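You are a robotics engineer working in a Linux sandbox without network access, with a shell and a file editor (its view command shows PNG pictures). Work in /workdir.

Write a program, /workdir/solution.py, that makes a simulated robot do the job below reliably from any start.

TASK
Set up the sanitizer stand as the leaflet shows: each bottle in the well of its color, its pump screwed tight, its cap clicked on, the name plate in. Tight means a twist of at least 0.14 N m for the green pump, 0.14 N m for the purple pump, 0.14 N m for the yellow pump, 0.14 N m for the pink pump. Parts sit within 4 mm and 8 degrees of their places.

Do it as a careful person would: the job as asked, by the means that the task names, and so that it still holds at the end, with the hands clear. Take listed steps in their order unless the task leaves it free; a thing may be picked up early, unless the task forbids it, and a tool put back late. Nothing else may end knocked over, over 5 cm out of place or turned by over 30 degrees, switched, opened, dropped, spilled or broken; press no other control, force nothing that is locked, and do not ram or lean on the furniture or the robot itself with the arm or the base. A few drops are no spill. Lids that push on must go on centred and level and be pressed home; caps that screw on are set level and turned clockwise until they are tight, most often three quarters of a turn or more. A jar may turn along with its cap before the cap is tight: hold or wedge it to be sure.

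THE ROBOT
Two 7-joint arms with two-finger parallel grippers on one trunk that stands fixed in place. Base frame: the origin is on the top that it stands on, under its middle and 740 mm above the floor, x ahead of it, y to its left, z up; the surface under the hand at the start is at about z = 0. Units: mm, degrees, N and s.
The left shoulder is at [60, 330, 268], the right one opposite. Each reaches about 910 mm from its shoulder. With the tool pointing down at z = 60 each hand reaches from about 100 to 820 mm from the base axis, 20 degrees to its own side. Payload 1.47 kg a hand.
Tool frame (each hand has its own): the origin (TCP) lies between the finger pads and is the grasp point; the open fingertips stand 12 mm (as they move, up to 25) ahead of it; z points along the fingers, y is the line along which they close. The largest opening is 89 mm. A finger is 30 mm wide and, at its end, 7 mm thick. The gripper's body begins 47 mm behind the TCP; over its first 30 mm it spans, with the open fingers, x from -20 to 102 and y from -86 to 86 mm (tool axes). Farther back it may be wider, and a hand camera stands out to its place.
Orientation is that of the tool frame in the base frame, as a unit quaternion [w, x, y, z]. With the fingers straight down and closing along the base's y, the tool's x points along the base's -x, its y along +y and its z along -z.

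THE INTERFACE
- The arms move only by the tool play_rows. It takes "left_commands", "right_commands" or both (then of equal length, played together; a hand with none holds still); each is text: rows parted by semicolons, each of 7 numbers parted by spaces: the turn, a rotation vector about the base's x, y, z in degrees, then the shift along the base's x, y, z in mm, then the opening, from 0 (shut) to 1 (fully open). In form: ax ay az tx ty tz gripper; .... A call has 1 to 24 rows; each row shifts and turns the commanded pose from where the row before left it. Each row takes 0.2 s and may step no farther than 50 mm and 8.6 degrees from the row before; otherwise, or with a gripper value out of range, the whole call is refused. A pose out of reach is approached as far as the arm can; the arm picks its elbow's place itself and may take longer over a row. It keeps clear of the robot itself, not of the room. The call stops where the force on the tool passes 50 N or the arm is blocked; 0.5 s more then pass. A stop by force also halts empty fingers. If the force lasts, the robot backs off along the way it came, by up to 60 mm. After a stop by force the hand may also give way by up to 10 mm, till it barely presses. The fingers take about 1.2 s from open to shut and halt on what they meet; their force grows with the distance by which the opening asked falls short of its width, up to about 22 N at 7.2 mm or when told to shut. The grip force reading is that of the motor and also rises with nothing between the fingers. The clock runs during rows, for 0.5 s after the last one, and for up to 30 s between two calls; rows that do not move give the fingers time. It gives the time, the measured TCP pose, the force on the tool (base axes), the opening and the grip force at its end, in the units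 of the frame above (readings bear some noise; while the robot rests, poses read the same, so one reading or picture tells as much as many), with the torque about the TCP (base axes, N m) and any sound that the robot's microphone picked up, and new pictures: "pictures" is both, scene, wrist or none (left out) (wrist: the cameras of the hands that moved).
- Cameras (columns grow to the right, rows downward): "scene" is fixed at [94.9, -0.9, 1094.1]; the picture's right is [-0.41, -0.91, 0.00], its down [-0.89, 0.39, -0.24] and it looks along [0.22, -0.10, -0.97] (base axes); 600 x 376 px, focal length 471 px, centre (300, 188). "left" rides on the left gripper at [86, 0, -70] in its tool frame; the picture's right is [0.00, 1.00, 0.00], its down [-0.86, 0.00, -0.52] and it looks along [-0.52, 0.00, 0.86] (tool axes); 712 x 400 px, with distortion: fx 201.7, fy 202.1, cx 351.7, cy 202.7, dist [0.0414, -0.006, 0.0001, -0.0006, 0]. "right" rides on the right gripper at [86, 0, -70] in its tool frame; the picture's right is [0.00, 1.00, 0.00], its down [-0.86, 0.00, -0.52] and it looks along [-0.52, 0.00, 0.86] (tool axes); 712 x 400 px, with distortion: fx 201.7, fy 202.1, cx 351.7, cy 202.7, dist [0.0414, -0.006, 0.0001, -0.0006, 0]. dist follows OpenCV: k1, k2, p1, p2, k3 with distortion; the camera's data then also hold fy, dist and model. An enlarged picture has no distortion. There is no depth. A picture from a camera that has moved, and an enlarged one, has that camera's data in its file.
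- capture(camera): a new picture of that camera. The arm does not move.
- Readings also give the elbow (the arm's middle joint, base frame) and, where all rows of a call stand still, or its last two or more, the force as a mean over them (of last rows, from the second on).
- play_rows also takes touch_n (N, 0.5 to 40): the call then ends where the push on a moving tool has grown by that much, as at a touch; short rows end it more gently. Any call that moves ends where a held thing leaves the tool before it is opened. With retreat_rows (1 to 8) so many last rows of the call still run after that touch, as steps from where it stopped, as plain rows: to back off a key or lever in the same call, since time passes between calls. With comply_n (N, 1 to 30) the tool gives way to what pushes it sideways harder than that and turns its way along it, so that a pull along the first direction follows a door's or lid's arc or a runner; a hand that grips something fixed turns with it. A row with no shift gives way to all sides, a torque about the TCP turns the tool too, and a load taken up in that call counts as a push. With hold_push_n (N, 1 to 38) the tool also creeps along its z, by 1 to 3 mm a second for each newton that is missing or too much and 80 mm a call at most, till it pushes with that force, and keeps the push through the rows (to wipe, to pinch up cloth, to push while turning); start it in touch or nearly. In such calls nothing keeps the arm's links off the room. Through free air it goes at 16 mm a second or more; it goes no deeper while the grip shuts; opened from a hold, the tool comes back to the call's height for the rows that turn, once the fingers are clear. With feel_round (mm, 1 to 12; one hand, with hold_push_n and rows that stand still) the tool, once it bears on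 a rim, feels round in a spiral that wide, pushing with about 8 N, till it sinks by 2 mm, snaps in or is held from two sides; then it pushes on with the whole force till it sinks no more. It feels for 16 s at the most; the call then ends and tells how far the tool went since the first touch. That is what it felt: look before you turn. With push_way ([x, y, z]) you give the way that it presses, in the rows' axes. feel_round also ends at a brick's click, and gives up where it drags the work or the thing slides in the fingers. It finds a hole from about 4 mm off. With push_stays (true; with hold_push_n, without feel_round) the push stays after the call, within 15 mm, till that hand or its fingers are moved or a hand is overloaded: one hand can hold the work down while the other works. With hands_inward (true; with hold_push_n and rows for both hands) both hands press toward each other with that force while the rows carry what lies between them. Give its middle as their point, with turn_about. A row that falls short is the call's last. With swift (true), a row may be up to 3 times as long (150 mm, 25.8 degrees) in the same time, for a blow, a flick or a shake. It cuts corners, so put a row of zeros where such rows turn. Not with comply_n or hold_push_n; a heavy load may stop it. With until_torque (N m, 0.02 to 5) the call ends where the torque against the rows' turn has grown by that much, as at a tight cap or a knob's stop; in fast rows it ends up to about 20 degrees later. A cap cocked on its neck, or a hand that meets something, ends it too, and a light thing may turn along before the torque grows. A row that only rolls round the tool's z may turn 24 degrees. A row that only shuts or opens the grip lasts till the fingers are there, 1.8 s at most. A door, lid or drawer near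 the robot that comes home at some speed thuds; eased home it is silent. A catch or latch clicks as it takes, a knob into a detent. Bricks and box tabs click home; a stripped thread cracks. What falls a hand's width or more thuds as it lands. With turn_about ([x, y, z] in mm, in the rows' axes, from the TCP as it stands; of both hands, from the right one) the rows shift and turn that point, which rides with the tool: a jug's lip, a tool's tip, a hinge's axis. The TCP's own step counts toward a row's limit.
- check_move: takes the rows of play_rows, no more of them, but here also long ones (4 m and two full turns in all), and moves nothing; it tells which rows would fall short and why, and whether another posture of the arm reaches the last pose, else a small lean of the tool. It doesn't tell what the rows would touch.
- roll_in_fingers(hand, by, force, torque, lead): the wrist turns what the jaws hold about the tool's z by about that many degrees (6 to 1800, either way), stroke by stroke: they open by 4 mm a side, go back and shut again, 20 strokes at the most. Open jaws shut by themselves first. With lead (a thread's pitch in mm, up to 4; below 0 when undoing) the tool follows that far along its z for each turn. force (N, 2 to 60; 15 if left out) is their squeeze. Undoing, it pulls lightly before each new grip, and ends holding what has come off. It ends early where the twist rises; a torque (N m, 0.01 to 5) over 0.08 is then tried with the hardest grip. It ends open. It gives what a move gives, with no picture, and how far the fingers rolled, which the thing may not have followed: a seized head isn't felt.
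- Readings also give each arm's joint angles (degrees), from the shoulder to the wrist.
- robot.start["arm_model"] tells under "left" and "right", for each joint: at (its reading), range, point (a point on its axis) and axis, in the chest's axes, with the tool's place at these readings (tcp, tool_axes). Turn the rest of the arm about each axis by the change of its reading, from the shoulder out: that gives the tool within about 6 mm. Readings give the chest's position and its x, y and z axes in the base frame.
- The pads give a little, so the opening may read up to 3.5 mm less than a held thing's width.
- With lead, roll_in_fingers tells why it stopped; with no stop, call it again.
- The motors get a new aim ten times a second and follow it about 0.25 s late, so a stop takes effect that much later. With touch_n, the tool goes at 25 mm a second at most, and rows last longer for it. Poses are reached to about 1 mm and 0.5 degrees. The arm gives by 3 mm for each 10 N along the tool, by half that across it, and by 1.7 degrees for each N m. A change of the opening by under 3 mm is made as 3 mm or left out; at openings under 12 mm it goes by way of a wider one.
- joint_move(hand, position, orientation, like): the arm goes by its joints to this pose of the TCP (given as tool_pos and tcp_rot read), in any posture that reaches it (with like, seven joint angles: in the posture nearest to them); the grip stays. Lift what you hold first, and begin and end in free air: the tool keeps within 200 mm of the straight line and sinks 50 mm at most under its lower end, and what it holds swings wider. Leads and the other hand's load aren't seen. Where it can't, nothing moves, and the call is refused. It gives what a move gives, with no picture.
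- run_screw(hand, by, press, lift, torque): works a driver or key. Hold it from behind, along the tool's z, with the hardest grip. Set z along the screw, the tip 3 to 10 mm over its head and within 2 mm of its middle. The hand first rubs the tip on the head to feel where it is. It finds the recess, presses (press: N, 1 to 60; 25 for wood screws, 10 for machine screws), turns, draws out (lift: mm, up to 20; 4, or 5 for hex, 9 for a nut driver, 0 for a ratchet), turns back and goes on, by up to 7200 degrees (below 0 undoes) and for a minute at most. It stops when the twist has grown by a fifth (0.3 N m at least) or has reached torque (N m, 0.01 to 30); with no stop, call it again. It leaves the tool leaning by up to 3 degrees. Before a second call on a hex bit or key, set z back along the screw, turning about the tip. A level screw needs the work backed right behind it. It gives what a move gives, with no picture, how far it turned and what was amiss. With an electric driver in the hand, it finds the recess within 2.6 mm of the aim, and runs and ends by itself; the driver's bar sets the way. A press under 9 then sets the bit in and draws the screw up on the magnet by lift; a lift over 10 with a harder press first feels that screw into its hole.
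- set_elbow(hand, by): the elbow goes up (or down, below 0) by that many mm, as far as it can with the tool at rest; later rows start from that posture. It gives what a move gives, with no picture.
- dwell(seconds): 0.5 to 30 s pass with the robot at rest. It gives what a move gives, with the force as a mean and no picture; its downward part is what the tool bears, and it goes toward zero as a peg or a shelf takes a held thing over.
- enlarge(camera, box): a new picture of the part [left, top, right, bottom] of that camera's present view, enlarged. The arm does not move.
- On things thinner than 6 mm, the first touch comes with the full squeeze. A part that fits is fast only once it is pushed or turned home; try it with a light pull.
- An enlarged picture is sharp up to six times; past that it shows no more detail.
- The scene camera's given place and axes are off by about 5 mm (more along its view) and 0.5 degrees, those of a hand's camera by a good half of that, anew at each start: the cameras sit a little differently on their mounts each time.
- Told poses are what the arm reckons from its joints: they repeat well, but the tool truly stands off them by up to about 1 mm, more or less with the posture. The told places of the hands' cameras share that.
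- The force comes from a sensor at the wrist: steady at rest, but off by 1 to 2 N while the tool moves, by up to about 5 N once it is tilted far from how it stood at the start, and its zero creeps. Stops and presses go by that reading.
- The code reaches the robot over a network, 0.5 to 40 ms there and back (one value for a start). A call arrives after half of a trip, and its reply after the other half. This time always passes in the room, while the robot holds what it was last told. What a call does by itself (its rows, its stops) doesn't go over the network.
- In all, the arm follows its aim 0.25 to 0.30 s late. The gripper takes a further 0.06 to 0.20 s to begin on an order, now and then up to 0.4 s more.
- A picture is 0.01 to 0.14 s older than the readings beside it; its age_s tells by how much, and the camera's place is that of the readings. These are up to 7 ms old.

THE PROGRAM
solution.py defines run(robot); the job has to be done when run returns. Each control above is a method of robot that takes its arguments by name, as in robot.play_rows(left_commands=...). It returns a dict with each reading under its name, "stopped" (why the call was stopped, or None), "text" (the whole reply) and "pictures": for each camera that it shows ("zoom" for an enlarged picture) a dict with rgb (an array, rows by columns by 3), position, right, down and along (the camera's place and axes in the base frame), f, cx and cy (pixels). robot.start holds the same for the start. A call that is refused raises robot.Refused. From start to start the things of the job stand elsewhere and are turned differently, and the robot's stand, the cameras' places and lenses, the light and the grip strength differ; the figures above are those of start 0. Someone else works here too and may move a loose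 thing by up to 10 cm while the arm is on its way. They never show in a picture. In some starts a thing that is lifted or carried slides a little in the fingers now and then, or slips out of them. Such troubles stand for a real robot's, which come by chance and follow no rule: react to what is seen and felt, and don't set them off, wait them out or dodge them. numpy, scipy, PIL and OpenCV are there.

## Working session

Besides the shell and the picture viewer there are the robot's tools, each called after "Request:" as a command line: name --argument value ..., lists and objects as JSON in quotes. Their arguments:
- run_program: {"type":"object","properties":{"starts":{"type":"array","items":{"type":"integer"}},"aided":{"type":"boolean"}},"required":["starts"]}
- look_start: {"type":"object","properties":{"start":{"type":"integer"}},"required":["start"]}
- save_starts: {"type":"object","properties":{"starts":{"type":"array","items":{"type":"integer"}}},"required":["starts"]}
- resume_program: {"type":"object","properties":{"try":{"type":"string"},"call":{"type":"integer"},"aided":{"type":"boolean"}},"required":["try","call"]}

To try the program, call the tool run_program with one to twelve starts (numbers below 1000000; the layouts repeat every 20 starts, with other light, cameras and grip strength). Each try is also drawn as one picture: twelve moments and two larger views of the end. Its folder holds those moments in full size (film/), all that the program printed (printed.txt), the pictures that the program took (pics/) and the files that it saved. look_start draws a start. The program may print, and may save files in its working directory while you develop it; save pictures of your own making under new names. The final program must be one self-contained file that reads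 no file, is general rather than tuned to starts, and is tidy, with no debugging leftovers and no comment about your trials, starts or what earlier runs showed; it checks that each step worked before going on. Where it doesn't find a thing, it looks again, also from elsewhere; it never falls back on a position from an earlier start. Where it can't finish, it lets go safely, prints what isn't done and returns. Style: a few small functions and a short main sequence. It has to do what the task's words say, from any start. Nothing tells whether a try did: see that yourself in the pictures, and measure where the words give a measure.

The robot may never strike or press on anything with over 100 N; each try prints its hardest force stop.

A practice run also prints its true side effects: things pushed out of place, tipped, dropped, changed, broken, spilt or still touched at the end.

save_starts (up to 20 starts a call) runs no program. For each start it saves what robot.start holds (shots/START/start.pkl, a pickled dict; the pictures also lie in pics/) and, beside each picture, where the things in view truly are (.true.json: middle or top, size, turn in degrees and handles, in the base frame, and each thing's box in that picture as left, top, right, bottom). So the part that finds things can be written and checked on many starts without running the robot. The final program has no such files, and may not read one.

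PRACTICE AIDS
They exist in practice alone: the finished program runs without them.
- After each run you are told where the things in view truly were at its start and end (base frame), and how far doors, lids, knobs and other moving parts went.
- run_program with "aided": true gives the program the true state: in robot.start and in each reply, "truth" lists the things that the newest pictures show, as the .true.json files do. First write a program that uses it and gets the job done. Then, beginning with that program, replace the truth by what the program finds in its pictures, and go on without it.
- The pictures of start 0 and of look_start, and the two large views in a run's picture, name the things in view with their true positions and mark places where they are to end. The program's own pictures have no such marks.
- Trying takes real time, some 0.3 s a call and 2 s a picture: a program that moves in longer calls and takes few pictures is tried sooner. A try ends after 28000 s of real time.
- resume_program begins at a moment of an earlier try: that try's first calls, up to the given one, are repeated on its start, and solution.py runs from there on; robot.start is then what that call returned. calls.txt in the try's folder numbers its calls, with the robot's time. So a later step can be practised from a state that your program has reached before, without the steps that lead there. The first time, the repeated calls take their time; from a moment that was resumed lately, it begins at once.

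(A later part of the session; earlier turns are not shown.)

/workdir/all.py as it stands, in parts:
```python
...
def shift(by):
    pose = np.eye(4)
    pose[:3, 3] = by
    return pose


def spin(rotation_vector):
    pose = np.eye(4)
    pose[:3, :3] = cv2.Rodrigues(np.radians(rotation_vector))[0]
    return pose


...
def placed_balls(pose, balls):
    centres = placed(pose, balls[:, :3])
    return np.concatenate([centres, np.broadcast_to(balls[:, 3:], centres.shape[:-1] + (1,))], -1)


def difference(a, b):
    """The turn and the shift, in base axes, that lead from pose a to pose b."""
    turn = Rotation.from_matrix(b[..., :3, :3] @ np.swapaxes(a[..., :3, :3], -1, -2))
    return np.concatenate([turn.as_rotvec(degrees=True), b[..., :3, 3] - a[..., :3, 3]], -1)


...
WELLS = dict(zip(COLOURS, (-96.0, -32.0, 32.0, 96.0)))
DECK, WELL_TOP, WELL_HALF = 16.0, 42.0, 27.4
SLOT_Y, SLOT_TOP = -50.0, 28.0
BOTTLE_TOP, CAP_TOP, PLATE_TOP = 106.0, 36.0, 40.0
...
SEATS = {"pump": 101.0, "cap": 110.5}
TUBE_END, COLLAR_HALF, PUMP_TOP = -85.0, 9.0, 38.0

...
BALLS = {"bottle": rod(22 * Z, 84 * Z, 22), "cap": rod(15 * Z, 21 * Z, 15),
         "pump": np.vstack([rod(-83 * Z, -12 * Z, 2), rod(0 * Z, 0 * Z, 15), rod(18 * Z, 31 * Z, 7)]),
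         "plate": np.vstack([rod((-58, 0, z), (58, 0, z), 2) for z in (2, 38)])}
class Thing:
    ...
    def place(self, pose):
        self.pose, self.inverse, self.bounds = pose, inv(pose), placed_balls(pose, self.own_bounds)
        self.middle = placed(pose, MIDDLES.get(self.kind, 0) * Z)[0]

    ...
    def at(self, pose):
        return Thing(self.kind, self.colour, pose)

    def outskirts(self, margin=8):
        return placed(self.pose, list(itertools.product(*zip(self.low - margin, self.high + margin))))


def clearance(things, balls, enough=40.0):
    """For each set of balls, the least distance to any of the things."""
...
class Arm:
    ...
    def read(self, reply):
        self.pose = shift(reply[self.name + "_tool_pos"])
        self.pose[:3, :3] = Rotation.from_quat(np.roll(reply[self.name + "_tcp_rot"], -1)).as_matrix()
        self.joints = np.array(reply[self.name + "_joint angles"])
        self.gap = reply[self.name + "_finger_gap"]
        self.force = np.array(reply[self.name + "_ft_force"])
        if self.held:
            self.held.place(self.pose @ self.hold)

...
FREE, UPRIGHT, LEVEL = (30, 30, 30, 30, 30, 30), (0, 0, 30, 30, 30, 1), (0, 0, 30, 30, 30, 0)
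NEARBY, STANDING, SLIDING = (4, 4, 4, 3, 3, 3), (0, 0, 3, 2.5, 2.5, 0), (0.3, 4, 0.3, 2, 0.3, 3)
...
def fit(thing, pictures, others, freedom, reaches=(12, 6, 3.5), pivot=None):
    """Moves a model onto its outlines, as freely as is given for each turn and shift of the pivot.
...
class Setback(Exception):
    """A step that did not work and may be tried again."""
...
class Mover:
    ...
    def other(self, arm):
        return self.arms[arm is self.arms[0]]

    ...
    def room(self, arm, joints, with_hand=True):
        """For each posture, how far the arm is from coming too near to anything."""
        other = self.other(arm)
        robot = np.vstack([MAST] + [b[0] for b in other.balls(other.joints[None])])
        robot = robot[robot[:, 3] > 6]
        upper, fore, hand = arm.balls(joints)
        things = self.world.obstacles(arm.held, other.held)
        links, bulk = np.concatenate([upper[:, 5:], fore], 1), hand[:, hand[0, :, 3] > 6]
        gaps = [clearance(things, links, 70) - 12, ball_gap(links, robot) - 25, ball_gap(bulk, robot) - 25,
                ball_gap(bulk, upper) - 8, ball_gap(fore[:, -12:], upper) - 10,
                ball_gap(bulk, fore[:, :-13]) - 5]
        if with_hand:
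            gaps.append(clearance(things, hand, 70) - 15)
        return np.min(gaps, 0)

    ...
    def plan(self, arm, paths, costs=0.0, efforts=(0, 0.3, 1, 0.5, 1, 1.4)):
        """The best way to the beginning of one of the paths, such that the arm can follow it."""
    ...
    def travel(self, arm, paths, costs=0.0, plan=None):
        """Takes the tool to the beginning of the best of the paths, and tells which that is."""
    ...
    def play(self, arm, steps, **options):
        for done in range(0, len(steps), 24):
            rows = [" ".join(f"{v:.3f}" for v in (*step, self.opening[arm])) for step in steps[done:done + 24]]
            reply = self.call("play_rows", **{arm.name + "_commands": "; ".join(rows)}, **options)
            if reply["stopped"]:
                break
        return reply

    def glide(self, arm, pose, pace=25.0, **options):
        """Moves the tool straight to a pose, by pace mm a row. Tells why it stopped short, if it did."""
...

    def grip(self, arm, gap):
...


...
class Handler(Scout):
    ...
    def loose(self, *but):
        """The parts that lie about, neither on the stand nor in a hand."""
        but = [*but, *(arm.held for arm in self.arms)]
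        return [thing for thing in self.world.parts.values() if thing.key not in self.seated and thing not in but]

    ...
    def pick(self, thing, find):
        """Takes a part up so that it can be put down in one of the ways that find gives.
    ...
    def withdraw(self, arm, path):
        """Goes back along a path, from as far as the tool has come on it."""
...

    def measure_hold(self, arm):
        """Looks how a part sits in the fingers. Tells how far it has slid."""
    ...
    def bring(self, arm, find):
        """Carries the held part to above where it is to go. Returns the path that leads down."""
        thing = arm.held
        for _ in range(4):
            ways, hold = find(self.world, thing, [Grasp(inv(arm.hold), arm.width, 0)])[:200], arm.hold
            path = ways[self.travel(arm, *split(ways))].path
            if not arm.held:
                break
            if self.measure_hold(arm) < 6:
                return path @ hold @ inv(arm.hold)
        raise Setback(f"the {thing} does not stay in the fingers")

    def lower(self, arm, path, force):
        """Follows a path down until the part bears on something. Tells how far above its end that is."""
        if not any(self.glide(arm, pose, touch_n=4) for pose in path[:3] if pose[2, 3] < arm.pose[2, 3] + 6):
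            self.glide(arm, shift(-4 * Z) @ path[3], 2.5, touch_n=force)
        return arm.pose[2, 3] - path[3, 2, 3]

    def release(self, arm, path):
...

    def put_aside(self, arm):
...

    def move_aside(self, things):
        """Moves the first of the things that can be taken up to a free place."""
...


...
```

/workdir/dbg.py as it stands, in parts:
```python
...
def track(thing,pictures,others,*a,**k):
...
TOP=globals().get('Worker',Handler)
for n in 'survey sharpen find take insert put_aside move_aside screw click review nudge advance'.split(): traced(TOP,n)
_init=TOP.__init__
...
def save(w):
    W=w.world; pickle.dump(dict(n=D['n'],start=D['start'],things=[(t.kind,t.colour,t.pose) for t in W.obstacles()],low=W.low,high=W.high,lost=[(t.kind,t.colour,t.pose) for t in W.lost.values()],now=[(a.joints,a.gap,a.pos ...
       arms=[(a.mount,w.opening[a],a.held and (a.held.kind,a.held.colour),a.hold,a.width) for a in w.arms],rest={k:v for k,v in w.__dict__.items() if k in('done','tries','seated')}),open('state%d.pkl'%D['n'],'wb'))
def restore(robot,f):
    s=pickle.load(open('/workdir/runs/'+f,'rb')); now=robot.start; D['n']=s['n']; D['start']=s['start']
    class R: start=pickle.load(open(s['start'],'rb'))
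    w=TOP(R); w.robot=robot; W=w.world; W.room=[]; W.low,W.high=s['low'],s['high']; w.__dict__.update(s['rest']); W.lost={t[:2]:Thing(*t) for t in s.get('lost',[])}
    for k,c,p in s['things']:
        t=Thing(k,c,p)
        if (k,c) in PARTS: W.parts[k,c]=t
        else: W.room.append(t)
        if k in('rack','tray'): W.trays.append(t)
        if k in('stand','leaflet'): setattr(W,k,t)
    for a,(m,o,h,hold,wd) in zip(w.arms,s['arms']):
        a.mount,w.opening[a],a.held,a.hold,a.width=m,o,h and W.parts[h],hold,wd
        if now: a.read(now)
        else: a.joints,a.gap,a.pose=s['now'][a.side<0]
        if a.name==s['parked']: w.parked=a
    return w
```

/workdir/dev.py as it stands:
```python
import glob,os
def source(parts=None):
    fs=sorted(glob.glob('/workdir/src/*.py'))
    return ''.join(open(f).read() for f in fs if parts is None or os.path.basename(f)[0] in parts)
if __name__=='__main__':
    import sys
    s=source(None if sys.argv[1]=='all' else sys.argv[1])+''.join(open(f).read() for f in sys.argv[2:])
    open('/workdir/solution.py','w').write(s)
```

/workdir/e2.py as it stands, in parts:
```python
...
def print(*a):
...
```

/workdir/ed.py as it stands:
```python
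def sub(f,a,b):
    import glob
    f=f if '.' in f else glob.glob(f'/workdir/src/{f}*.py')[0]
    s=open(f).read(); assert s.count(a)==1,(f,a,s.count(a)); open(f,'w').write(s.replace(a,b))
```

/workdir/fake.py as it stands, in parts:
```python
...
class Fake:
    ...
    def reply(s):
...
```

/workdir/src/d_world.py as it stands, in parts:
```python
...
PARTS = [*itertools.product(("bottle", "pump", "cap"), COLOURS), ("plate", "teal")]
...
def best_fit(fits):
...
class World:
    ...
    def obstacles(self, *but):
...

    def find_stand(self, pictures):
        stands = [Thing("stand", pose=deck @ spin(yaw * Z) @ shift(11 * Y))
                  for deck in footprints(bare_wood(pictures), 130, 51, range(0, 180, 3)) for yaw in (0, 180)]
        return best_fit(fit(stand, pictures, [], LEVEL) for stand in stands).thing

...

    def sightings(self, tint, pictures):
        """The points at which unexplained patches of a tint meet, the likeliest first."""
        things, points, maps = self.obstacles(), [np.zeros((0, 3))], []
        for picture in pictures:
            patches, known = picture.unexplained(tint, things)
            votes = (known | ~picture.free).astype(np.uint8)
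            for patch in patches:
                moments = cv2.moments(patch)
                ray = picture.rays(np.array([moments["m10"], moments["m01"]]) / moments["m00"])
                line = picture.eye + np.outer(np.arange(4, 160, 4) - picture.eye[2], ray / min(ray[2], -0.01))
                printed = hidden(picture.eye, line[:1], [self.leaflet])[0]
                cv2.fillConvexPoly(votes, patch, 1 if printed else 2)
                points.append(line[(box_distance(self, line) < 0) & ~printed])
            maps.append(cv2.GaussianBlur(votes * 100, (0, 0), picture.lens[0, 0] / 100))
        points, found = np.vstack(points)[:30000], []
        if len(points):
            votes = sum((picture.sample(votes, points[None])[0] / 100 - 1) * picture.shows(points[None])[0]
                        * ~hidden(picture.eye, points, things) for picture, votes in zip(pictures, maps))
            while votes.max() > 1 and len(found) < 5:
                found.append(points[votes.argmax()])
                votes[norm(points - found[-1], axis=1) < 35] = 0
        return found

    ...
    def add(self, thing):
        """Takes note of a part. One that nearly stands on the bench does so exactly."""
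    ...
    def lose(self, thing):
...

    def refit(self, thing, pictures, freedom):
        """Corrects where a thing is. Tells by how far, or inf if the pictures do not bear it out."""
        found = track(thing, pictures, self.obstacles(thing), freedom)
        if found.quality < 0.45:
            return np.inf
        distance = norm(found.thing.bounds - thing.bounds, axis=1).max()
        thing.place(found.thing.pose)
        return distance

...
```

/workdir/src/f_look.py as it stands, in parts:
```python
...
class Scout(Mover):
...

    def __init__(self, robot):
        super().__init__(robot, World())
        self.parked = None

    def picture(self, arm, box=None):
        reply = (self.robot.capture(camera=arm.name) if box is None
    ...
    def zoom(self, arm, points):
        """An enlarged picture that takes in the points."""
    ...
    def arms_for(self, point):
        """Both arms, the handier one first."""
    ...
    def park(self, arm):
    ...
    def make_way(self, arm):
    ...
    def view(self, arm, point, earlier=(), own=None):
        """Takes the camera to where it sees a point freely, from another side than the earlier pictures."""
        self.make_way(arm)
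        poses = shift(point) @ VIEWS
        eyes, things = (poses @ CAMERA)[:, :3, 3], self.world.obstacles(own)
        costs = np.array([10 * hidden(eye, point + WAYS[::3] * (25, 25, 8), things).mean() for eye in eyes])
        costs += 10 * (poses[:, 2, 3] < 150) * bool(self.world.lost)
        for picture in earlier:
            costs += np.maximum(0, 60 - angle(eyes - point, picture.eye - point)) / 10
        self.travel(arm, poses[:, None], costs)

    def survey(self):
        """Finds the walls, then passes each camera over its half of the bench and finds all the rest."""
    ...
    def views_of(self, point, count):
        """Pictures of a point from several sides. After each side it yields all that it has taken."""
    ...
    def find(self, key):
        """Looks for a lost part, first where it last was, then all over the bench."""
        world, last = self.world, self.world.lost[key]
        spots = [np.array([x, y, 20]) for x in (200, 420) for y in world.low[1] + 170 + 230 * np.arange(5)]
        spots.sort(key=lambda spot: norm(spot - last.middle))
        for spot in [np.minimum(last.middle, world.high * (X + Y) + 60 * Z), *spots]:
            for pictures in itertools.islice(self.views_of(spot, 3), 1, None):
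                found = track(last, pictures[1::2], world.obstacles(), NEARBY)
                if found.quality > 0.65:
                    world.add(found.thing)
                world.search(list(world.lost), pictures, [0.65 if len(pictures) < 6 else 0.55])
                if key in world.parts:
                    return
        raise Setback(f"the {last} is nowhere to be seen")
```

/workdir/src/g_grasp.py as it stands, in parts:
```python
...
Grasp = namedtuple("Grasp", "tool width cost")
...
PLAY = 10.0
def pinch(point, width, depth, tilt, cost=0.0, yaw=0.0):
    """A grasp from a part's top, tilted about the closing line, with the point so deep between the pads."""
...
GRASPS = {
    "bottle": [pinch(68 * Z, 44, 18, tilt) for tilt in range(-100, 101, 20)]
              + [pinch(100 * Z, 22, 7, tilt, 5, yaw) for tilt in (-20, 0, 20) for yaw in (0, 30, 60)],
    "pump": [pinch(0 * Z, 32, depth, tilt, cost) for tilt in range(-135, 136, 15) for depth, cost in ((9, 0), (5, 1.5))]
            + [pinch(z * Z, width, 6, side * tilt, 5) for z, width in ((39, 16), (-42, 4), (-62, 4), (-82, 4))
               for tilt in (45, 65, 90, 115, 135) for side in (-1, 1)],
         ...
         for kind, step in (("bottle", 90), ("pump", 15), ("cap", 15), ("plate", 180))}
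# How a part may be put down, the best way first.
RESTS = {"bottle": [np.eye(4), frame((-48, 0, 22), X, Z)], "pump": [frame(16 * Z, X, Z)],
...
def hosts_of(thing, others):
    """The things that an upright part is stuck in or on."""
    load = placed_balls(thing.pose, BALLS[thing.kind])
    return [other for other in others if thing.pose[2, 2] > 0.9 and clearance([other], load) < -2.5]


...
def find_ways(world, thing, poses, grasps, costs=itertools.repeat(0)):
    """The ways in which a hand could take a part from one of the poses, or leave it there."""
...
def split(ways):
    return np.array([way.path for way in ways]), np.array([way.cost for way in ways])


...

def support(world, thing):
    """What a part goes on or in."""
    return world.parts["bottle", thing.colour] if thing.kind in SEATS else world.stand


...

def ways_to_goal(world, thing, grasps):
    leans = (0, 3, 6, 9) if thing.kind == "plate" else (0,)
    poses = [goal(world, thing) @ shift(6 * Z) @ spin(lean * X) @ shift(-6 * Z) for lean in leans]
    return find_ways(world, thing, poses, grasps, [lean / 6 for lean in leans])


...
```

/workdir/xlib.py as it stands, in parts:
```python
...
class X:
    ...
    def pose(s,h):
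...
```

View /workdir/v/a.png

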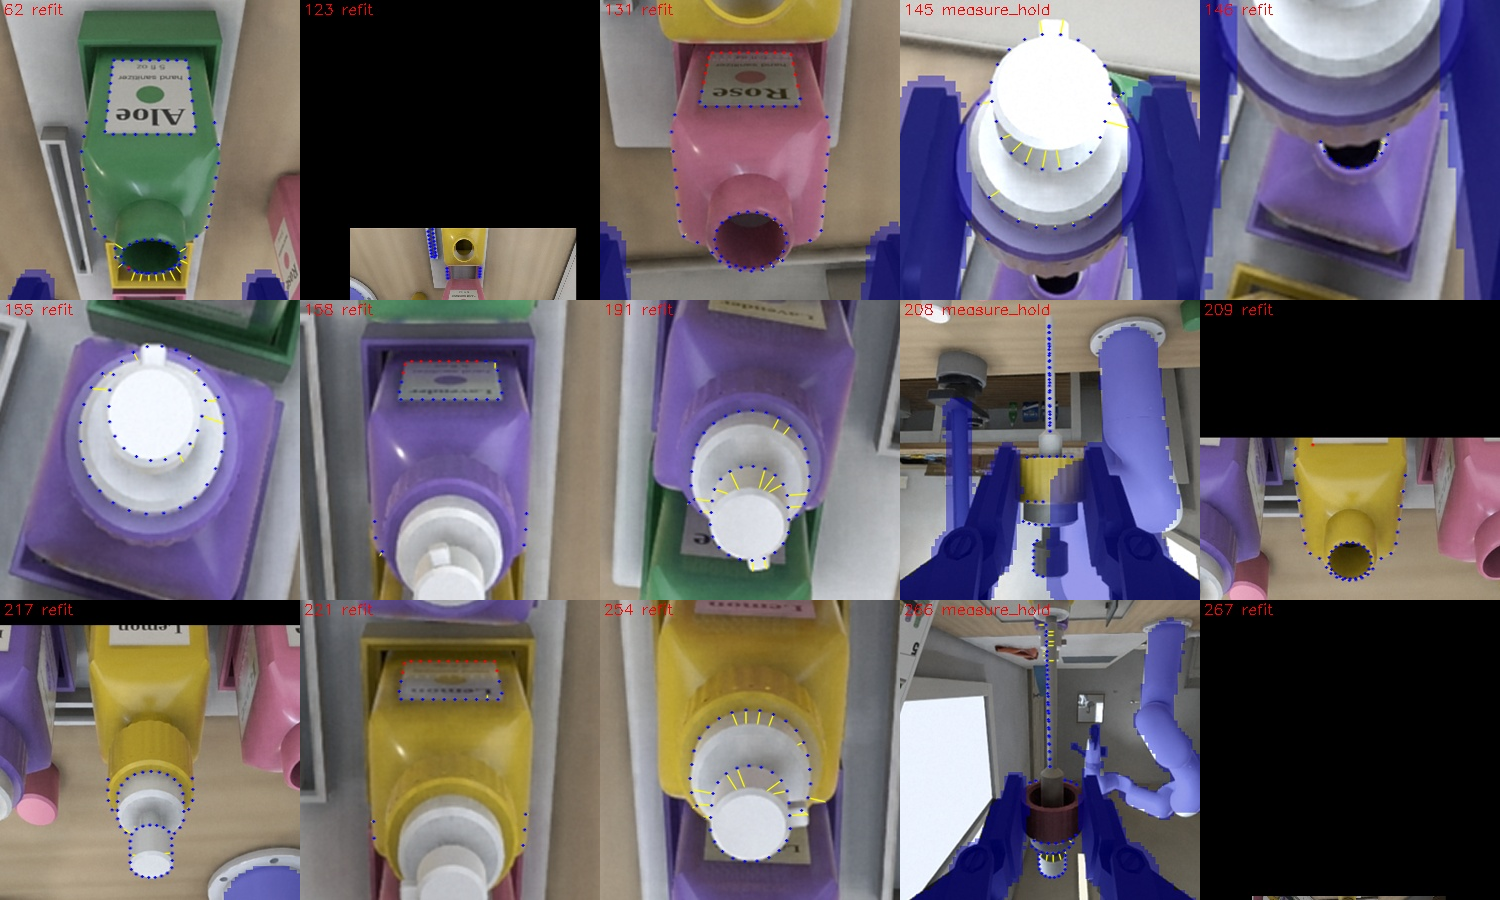

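View /workdir/v/m.png

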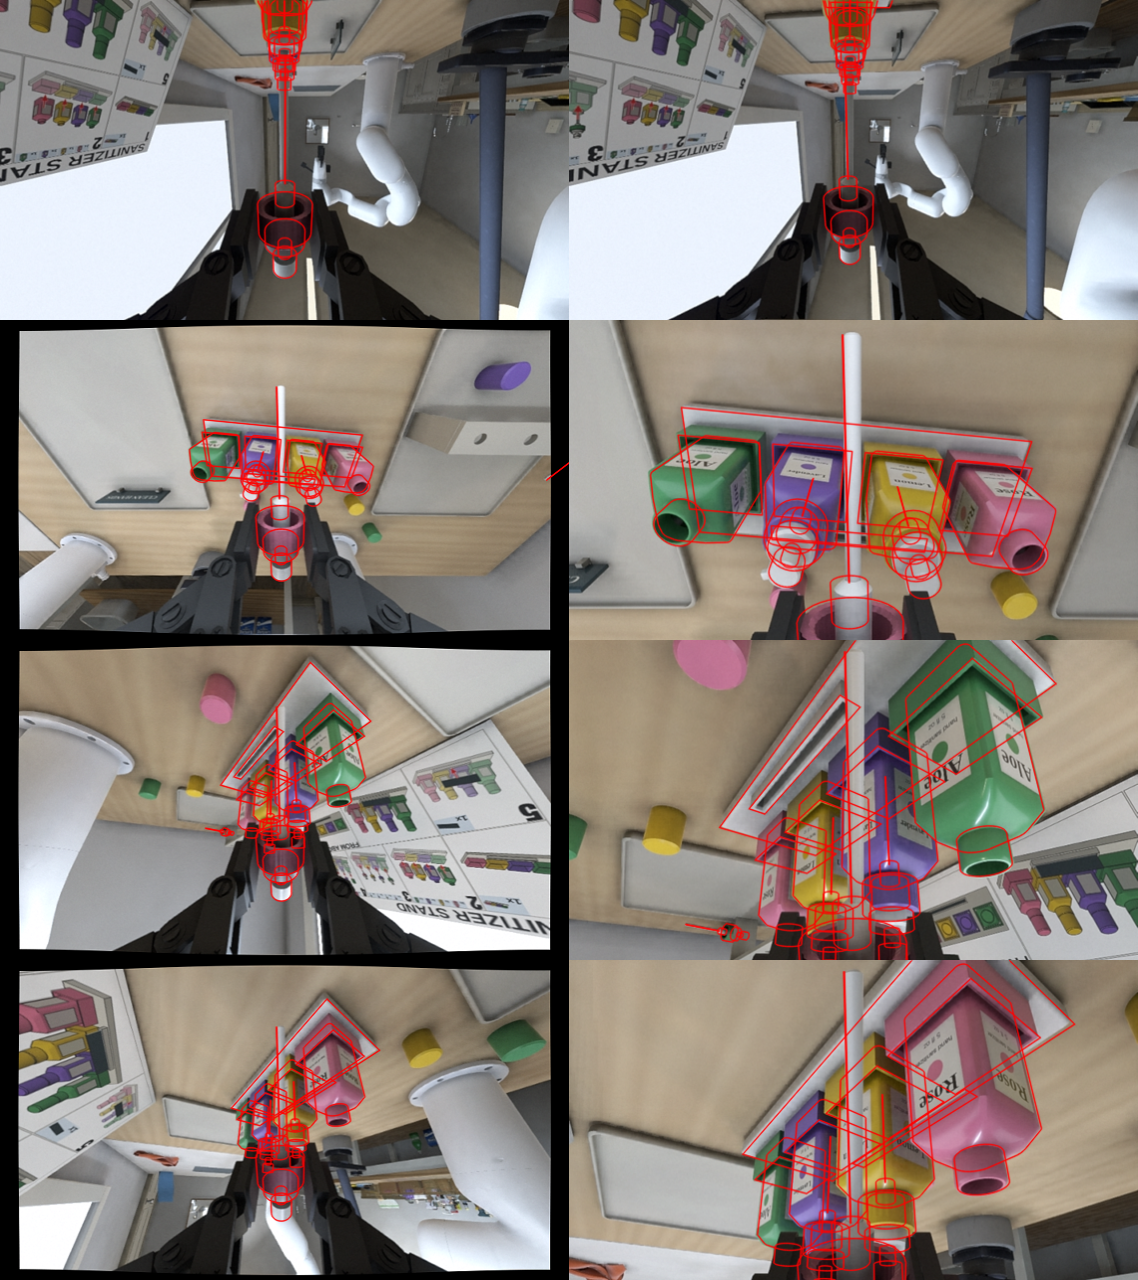

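```bash
cd /workdir && cat > src/i_job.py <<'E'
# ---------------------------------------------------------------- the job

TWIST, PUSH = pinch(0 * Z, 32, 4, 0), pinch(CAP_TOP * Z, 0, -6, 0)
STROKE, TIGHT, TRIES = 180.0, 0.2, 8
# How far above its seat a part may come to bear when it is put in.
BEARING = {"bottle": 4.0, "pump": 12.0, "cap": 6.0, "plate": 7.0}


class Worker(Handler):
    """Fits the parts to the stand."""

    def __init__(self, robot):
        super().__init__(robot)
        self.done, self.tries = set(), Counter()

    def review(self):
        """Finds the stand anew, and checks that all that was put on it is still there."""
        world, load = self.world, self.world.load()
        *_, pictures = [], *self.views_of(world.stand.middle + 30 * Z, 2)
        if world.refit(world.stand, pictures, STANDING) == np.inf:
            motion = world.find_stand(pictures, load).pose @ world.stand.inverse
            for thing in [world.stand, *load]:
                thing.place(motion @ thing.pose)
        for thing in load:
            self.check(thing, pictures)

    def check(self, thing, pictures):
        """Whether a part is seen to be in its place."""
        seen = thing if thing.kind == "bottle" else thing.at(thing.pose)
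        if self.world.refit(seen, pictures, STANDING, thing) > 8:
            self.world.lose(thing)
            self.done.discard(thing.key)
        return thing.key in self.world.parts

    def aim(self, arm, thing, path):
        """Corrects a path by a look at what a part goes on. Also tells whether that is where it was."""
        world, before = self.world, self.world.goal(thing)
        picture = self.zoom(arm, thing.at(shift(-30 * Z) @ before).outskirts(45))
        off = world.refit(world.support(thing), [picture], STANDING)
        after = world.goal(thing)
        return (shift((after - before)[:3, 3]) if thing.kind in SEATS else after @ inv(before)) @ path, off < 5

    def insert(self, arm):
        """Puts the held part in its place, and lets go once it bears on its seat."""
        thing = arm.held
        path, sure = self.aim(arm, thing, self.bring(arm, ways_to_goal))
        if not sure:
            self.review()
            path, _ = self.aim(arm, thing, self.bring(arm, ways_to_goal))
        if self.tries[thing.key] > 2:
            path = shift(self.rng.uniform(-1, 1, 3) * (X + Y)) @ path
        height = self.lower(arm, path, 5)
        if arm.held and not -6 < height < BEARING[thing.kind]:
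            self.withdraw(arm, path)
            self.review()
            raise Setback(f"the {thing} does not go in")
        snapped = arm.held and thing.kind in ("cap", "plate") and self.press(arm, 20 if thing.kind == "cap" else 8)
        self.release(arm, path)
        thing.place(shift(THREAD * (thing.kind == "pump") * Z) @ self.world.goal(thing))
        self.world.add(thing)
        if not self.check(thing, [self.zoom(arm, thing.outskirts(20))]):
            raise Setback(f"the {thing} is not in its place")
        if snapped:
            self.done.add(thing.key)

    def press(self, arm, force):
        """Presses down, and tells whether something snapped."""
        return "heard" in self.play(arm, [(0, 0, 0, 0, 0, -1)] * 20, touch_n=force)["text"]

    def reach_down(self, thing, grasp, rolls=()):
        """Brings a hand from above to a pose at a seated part. Returns the arm and its path."""
        paths, costs = split(find_ways(self.world, thing, [self.world.goal(thing)], [grasp]))
        rolled = np.concatenate([paths] + [paths[:, 3:] @ spin(roll * Z) for roll in rolls], 1)
        for arm in self.arms_for(thing.middle):
            self.make_way(arm)
            if plan := self.plan(arm, rolled, costs):
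                path = paths[self.travel(arm, rolled, costs, plan)]
                self.grip(arm, grasp.width + PLAY)
                path, _ = self.aim(arm, thing, path)
                if not any(self.glide(arm, pose, touch_n=6) for pose in path[::3]):
                    return arm, path
                self.withdraw(arm, path)
                break
        self.review()
        raise Setback(f"no hand gets to the {thing}")

    def screw(self, pump):
        """Runs a pump down with a light grip, half a turn at a time, and tightens it with a firm one."""
        arm, path = self.reach_down(pump, TWIST, np.arange(30, STROKE + 31, 30))
        twist = 0.0
        for _ in range(9):
            self.roll(arm, 20 - (difference(arm.pose, path[3])[2] + 20) % 360)
            self.glide(arm, path[3])
            self.grip(arm, TWIST.width - 4)
            if self.roll(arm, STROKE, hold_push_n=3, until_torque=0.07):
                twist = self.tighten(arm)
            self.grip(arm, TWIST.width + PLAY)
            if twist > TIGHT - 0.04:
                break
        self.glide(arm, shift((path[0] - path[3])[:3, 3]) @ arm.pose)
        pump.place(self.world.goal(pump))
        if not self.check(pump, [self.zoom(arm, pump.outskirts(20))]) or twist < TIGHT - 0.04:
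            raise Setback(f"the {pump} does not get tight")
        print(f"The {pump} holds a twist of {twist:.2f} N m.")

    def tighten(self, arm):
        """Turns on by degrees with the full grip. Tells the greatest steady twist."""
        self.grip(arm, TWIST.width + PLAY)
        rest, twist = arm.torque[2], 0.0
        self.grip(arm, 0)
        for _ in range(16):
            if twist < TIGHT:
                self.roll(arm, 1 if twist > 0.08 else 2)
                twist = max(twist, arm.torque[2] - rest)
        return twist

    def roll(self, arm, turn, **options):
        count = int(abs(turn) / 23) + 1
        rows = [np.append(arm.pose[:3, 2] * turn / count, 0 * X)] * count
        return abs(turn) > 0.9 and self.play(arm, rows, **options)["stopped"]

    def click(self, cap):
        """Presses a cap home with the fingertips."""
        arm, path = self.reach_down(cap, PUSH)
        home = self.press(arm, 26) or arm.pose[2, 3] < path[3, 2, 3] - 5
        self.withdraw(arm, path)
        if not home:
            raise Setback(f"the {cap} does not click on")

    def fetch(self, thing):
        """Takes a part up for its place. If that cannot be done, it waits once, and then makes room."""
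        arm = self.pick(thing, ways_to_goal)
        if not arm and self.tries[thing.key] > 1:
            free = ways_to_goal(self.world, thing, GRASPS[thing.kind])
            spot = placed_balls(thing.pose if free else self.world.goal(thing), BALLS[thing.kind])
            self.move_aside(sorted(self.loose(), key=lambda other: clearance([other], spot, 200))[:4])
        return arm

    def advance(self, thing):
        """Takes a part as far toward being fast in its place as goes now."""
        arm = self.holder()
        if arm and (arm.held is not thing or self.tries[thing.key] % 4 == 0):
            return self.put_aside(arm)
        if arm or not self.world.seated(thing):
            if not (arm := arm or self.fetch(thing)):
                return None
            self.insert(arm)
        if thing.kind in SEATS and thing.key not in self.done:
            (self.screw if thing.kind == "pump" else self.click)(thing)
        return self.done.add(thing.key)

    def fit_all(self, kind):
        """Fits all parts of a kind. One that gives trouble waits until the others have had their turn."""
        beneath = {"pump": "bottle", "cap": "pump"}.get(kind)
        while keys := [key for key in PARTS if key[0] == kind and key not in self.done and self.tries[key] < TRIES
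                       and (not beneath or (beneath, key[1]) in self.done)]:
            arm = self.holder()
            key = arm.held.key if arm and arm.held.key in keys else min(keys, key=self.tries.__getitem__)
            self.tries[key] += 1
            try:
                self.find_lost()
                if key in self.world.parts:
                    self.advance(self.world.parts[key])
            except Setback as setback:
                print(f"Setback: {setback}.")

    def finish(self):
        """Puts down what is still held, takes both hands away and tells what is not done."""
        for arm in self.arms:
            with suppress(Setback):
                if arm.held:
                    self.put_aside(arm)
                self.park(arm)
        undone = [f"{colour} {kind}" for kind, colour in PARTS if (kind, colour) not in self.done]
        print("Not done: " + ", ".join(undone) if undone else "The stand is set up.")


def run(robot):
    worker = Worker(robot)
    worker.survey()
    for _ in range(3):
        for kind in ("bottle", "pump", "cap", "plate"):
            worker.fit_all(kind)
        worker.review()
        if len(worker.done) == len(PARTS):
            break
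    worker.finish()
E
python3 - <<'E'
from ed import sub
sub('b','TUBE_END, COLLAR_HALF, PUMP_TOP = -85.0, 9.0, 38.0','TUBE_END, COLLAR_HALF, PUMP_TOP, THREAD = -85.0, 9.0, 38.0, 9.0')
sub('c','''        self.force = np.array(reply[self.name + "_ft_force"])''','''        self.force, self.torque = (np.array(reply[self.name + name]) for name in ("_ft_force", "_ft_torque"))''')
# world
sub('src/d_world.py','''    def find_stand(self, pictures):''','''    def find_stand(self, pictures, load=()):''')
sub('src/d_world.py','''        return best_fit(fit(stand, pictures, [], LEVEL) for stand in stands).thing''','''        return best_fit(fit(stand, pictures, [part.at(stand.pose @ self.stand.inverse @ part.pose) for part in load], LEVEL)
                        for stand in stands).thing''')
sub('src/d_world.py','''    def sightings(self''','''    def support(self, thing):
        """What a part goes on or in."""
        return {**self.lost, **self.parts}["bottle", thing.colour] if thing.kind in SEATS else self.stand

    def goal(self, thing):
        """Where a part belongs."""
        if thing.kind in SEATS:
            return self.support(thing).pose @ shift(SEATS[thing.kind] * Z)
        return self.stand.pose @ shift((0, SLOT_Y, DECK) if thing.kind == "plate" else (WELLS[thing.colour], 0, DECK))

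    def seated(self, thing):
        """Whether a part is in its place, even if it is not yet fast."""
        off = inv(self.goal(thing)) @ thing.pose
        return off[2, 2] > 0.97 and norm(off[:3, 3]) < {"pump": 16, "cap": 9}.get(thing.kind, 7)

    def load(self):
        return [self.parts[key] for key in PARTS if key in self.parts and self.seated(self.parts[key])]

    def sightings(self''')
sub('src/d_world.py','''    def refit(self, thing, pictures, freedom):
        """Corrects where a thing is. Tells by how far, or inf if the pictures do not bear it out."""
        found = track(thing, pictures, self.obstacles(thing), freedom)
        if found.quality < 0.45:
            return np.inf
''','''    def refit(self, thing, pictures, freedom, *but):
        """Corrects where a thing is, and tells by how far: inf if it is gone, nan if it is out of view."""
        found = track(thing, pictures, self.obstacles(thing, *but), freedom)
        if found.count < 20 or found.quality < 0.45:
            return np.inf if found.count >= 20 and found.quality < 0.35 else np.nan
''')
# motion
sub('e','''things = self.world.obstacles(arm.held, other.held)''','''things = self.world.obstacles(arm.held, other.held) + list(self.world.lost.values())''')
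# look
sub('f','''        self.parked = None
''','''        self.parked, self.searches = None, Counter()
''')
sub('f','''        raise Setback(f"the {last} is nowhere to be seen")
''','''        print(f"The {last} is nowhere to be seen.")
        self.searches[key] += 1

    def find_lost(self):
        for key in PARTS:
            if key in self.world.lost and self.searches[key] < 2:
                self.find(key)
''')
# grasp
s=open('src/g_grasp.py').read(); a=s.index('def support(world'); b=s.index('def ways_to_goal'); s=s[:a]+s[b:]; open('src/g_grasp.py','w').write(s)
sub('g','[goal(world, thing) @','[world.goal(thing) @')
sub('g','''    return [other for other in others if thing.pose[2, 2] > 0.9 and clearance([other], load) < -2.5]''','''    return [other for other in others
            if other.kind in HOSTS[thing.kind] and thing.pose[2, 2] > 0.9 and clearance([other], load) < -2.5]''')
sub('g','''# How a part may be put down''','''HOSTS = {"bottle": ["stand"], "pump": ["bottle", "stand", "rack"], "cap": ["pump"], "plate": ["stand"]}
# How a part may be put down''')
sub('g','np.array([way.path for way in ways]), np.array','np.reshape([way.path for way in ways], (-1, 4, 4, 4)), np.array')
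# handler
sub('h','''    def __init__(self, robot):
        super().__init__(robot)
        self.seated = set()

''','''    def holder(self):
        return next((arm for arm in self.arms if arm.held), None)

''')
sub('h','''        but = [*but, *(arm.held for arm in self.arms)]
        return [thing for thing in self.world.parts.values() if thing.key not in self.seated and thing not in but]''','''        but = [*but, *self.world.load(), *(arm.held for arm in self.arms)]
        return [thing for thing in self.world.parts.values() if thing not in but]''')
sub('h','''        thing = arm.held
        for _ in range(4):
            ways, hold = find(self.world, thing, [Grasp(inv(arm.hold), arm.width, 0)])[:200], arm.hold
            path = ways[self.travel(arm, *split(ways))].path
            if not arm.held:
                break
            if self.measure_hold(arm) < 6:
                return path @ hold @ inv(arm.hold)
        raise Setback(f"the {thing} does not stay in the fingers")''','''        self.make_way(arm)
        for _ in range(4):
            if arm.held:
                ways, hold = find(self.world, arm.held, [Grasp(inv(arm.hold), arm.width, 0)])[:200], arm.hold
                path = ways[self.travel(arm, *split(ways))].path
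                if arm.held and self.measure_hold(arm) < 6:
                    return path @ hold @ inv(arm.hold)
        raise Setback("the part does not stay in the fingers")''')
sub('h','shift(-4 * Z) @ path[3], 2.5','shift(-8 * Z) @ path[3], 2.5')
sub('dbg.py',"if k in('done','tries','seated')","if k in('done','tries')")
sub('dbg.py',"w.__dict__.update(s['rest'])","w.__dict__.update({k:v for k,v in s['rest'].items() if k!='seated'})")
sub('dbg.py',"'survey sharpen find take insert put_aside move_aside screw click review nudge advance'","'survey sharpen find take insert put_aside move_aside screw click review nudge advance finish'")
E
cat > x1.py <<'E'
def run(robot):
    w=restore(robot,'024_start9/state254.pkl'); D['v']=0
    print(w.done, w.tries)
    w.done.add(('pump','yellow'))
    _t=Worker.tighten
    def t(self,arm):
        D['v']=1; r=_t(self,arm); D['v']=0; return r
    Worker.tighten=t
    for kind in ("pump", "cap"):
        w.fit_all(kind)
    D['v']=1; w.fit_all('plate'); D['v']=0
    w.review(); w.finish()
E
python3 dev.py all dbg.py x1.py; grep -n "goal(\|support(\|seated" src/*.py | grep -v "world\.\(goal\|support\|seated\)\|self\.\(goal\|support\|seated\)"; tail -3 src/f_look.py | cat -A | tail -3; sed -n 250,256p runs/024_start9/calls.txt | cut -c1-100
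```

```text
src/d_world.py:80:    def support(self, thing):
src/d_world.py:84:    def goal(self, thing):
src/d_world.py:90:    def seated(self, thing):
src/g_grasp.py:100:def ways_to_goal(world, thing, grasps):
src/i_job.py:71:        """Brings a hand from above to a pose at a seated part. Returns the arm and its path."""
src/i_job.py:134:            free = ways_to_goal(self.world, thing, GRASPS[thing.kind])
                self.find(key)$
$
$
250 475.9 s play_rows
251 480.9 s play_rows
252 482.2 s play_rows
253 484.0 s play_rows
254 484.0 s enlarge
255 490.5 s play_rows
256 491.5 s play_rows
```

Request:
resume_program --try "024_start9" --call 254

```text
start 9: the program ran to its end; ended at 1141 s after 343 calls; force stops 0; side effects: none; picture: runs/025_start9/film.png
truly, at the start (base frame, mm): sanitizer stand middle [332.0, -192.0, 21.0], turned -96.0 degrees; aloe bottle middle [155.0, -96.0, 53.0], turned 95.0 degrees; lavender bottle middle [294.0, 87.0, 57.0], turned 99.0 degrees; lemon bottle middle [454.0, 104.0, 57.0], turned -115.0 degrees; rose bottle middle [447.0, -209.0, 53.0], turned 86.0 degrees; name plate middle [253.0, 100.0, 26.0], turned -90.0 degrees; green pump middle [343.0, -715.0, 16.0], turned -106.0 degrees; green dust cap middle [142.0, -406.0, 18.0], turned 39.0 degrees; purple pump middle [185.0, -615.0, 18.0], turned 62.0 degrees; purple dust cap middle [449.0, -494.0, 22.0], turned 59.0 degrees; yellow pump middle [356.0, -454.0, 18.0], turned -66.0 degrees; yellow dust cap middle [226.0, -345.0, 18.0], turned 159.0 degrees; pink pump middle [491.0, -585.0, 18.0], turned -114.0 degrees; pink dust cap middle [232.0, -131.0, 18.0], turned 173.0 degrees; parts tray middle [363.0, 100.0, 8.0], turned -90.0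 degrees; sanitizer leaflet middle [633.0, -205.0, 133.0], turned -90.0 degrees
truly, at the end (base frame, mm): sanitizer stand middle [332.0, -192.0, 21.0], turned -96.0 degrees; aloe bottle middle [353.0, -98.0, 69.0], turned 82.0 degrees; lavender bottle middle [346.0, -162.0, 69.0], turned 172.0 degrees; lemon bottle middle [340.0, -225.0, 69.0], turned 172.0 degrees; rose bottle middle [334.0, -289.0, 69.0], turned 82.0 degrees; name plate middle [292.0, -188.0, 36.0], turned -96.0 degrees; green pump middle [353.0, -98.0, 94.0], turned -97.0 degrees; green dust cap middle [353.0, -98.0, 145.0], turned 31.0 degrees; purple pump middle [346.0, -162.0, 94.0], turned -167.0 degrees; purple dust cap middle [346.0, -162.0, 145.0], turned 126.0 degrees; yellow pump middle [340.0, -225.0, 94.0], turned -90.0 degrees; yellow dust cap middle [340.0, -225.0, 145.0], turned 106.0 degrees; pink pump middle [334.0, -289.0, 94.0], turned 52.0 degrees; pink dust cap middle [334.0, -289.0, 145.0], turned 134.0 degrees; parts tray middle [346.0, -530.0, 44.0], turned -91.0 degrees
{('bottle', 'purple'), ('pump', 'yellow'), ('pump', 'purple'), ('bottle', 'pink'), ('bottle', 'yellow'), ('bottle', 'green')} Counter({('bottle', 'green'): 1, ('bottle', 'purple'): 1, ('bottle', 'yellow'): 1, ('bottle', 'pink'): 1, ('pump', 'green'): 1, ('pump', 'purple'): 1, ('pump', 'yellow'): 1, ('pump', 'pink'): 1})
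Setback: the right arm has no free way.
The green pump holds a twist of 0.22 N m.
Setback: the right arm has no free way.
Setback: the right arm has no free way.
Setback: something has been moved.
The pink pump holds a twist of 0.20 N m.
The stand is set up.
```

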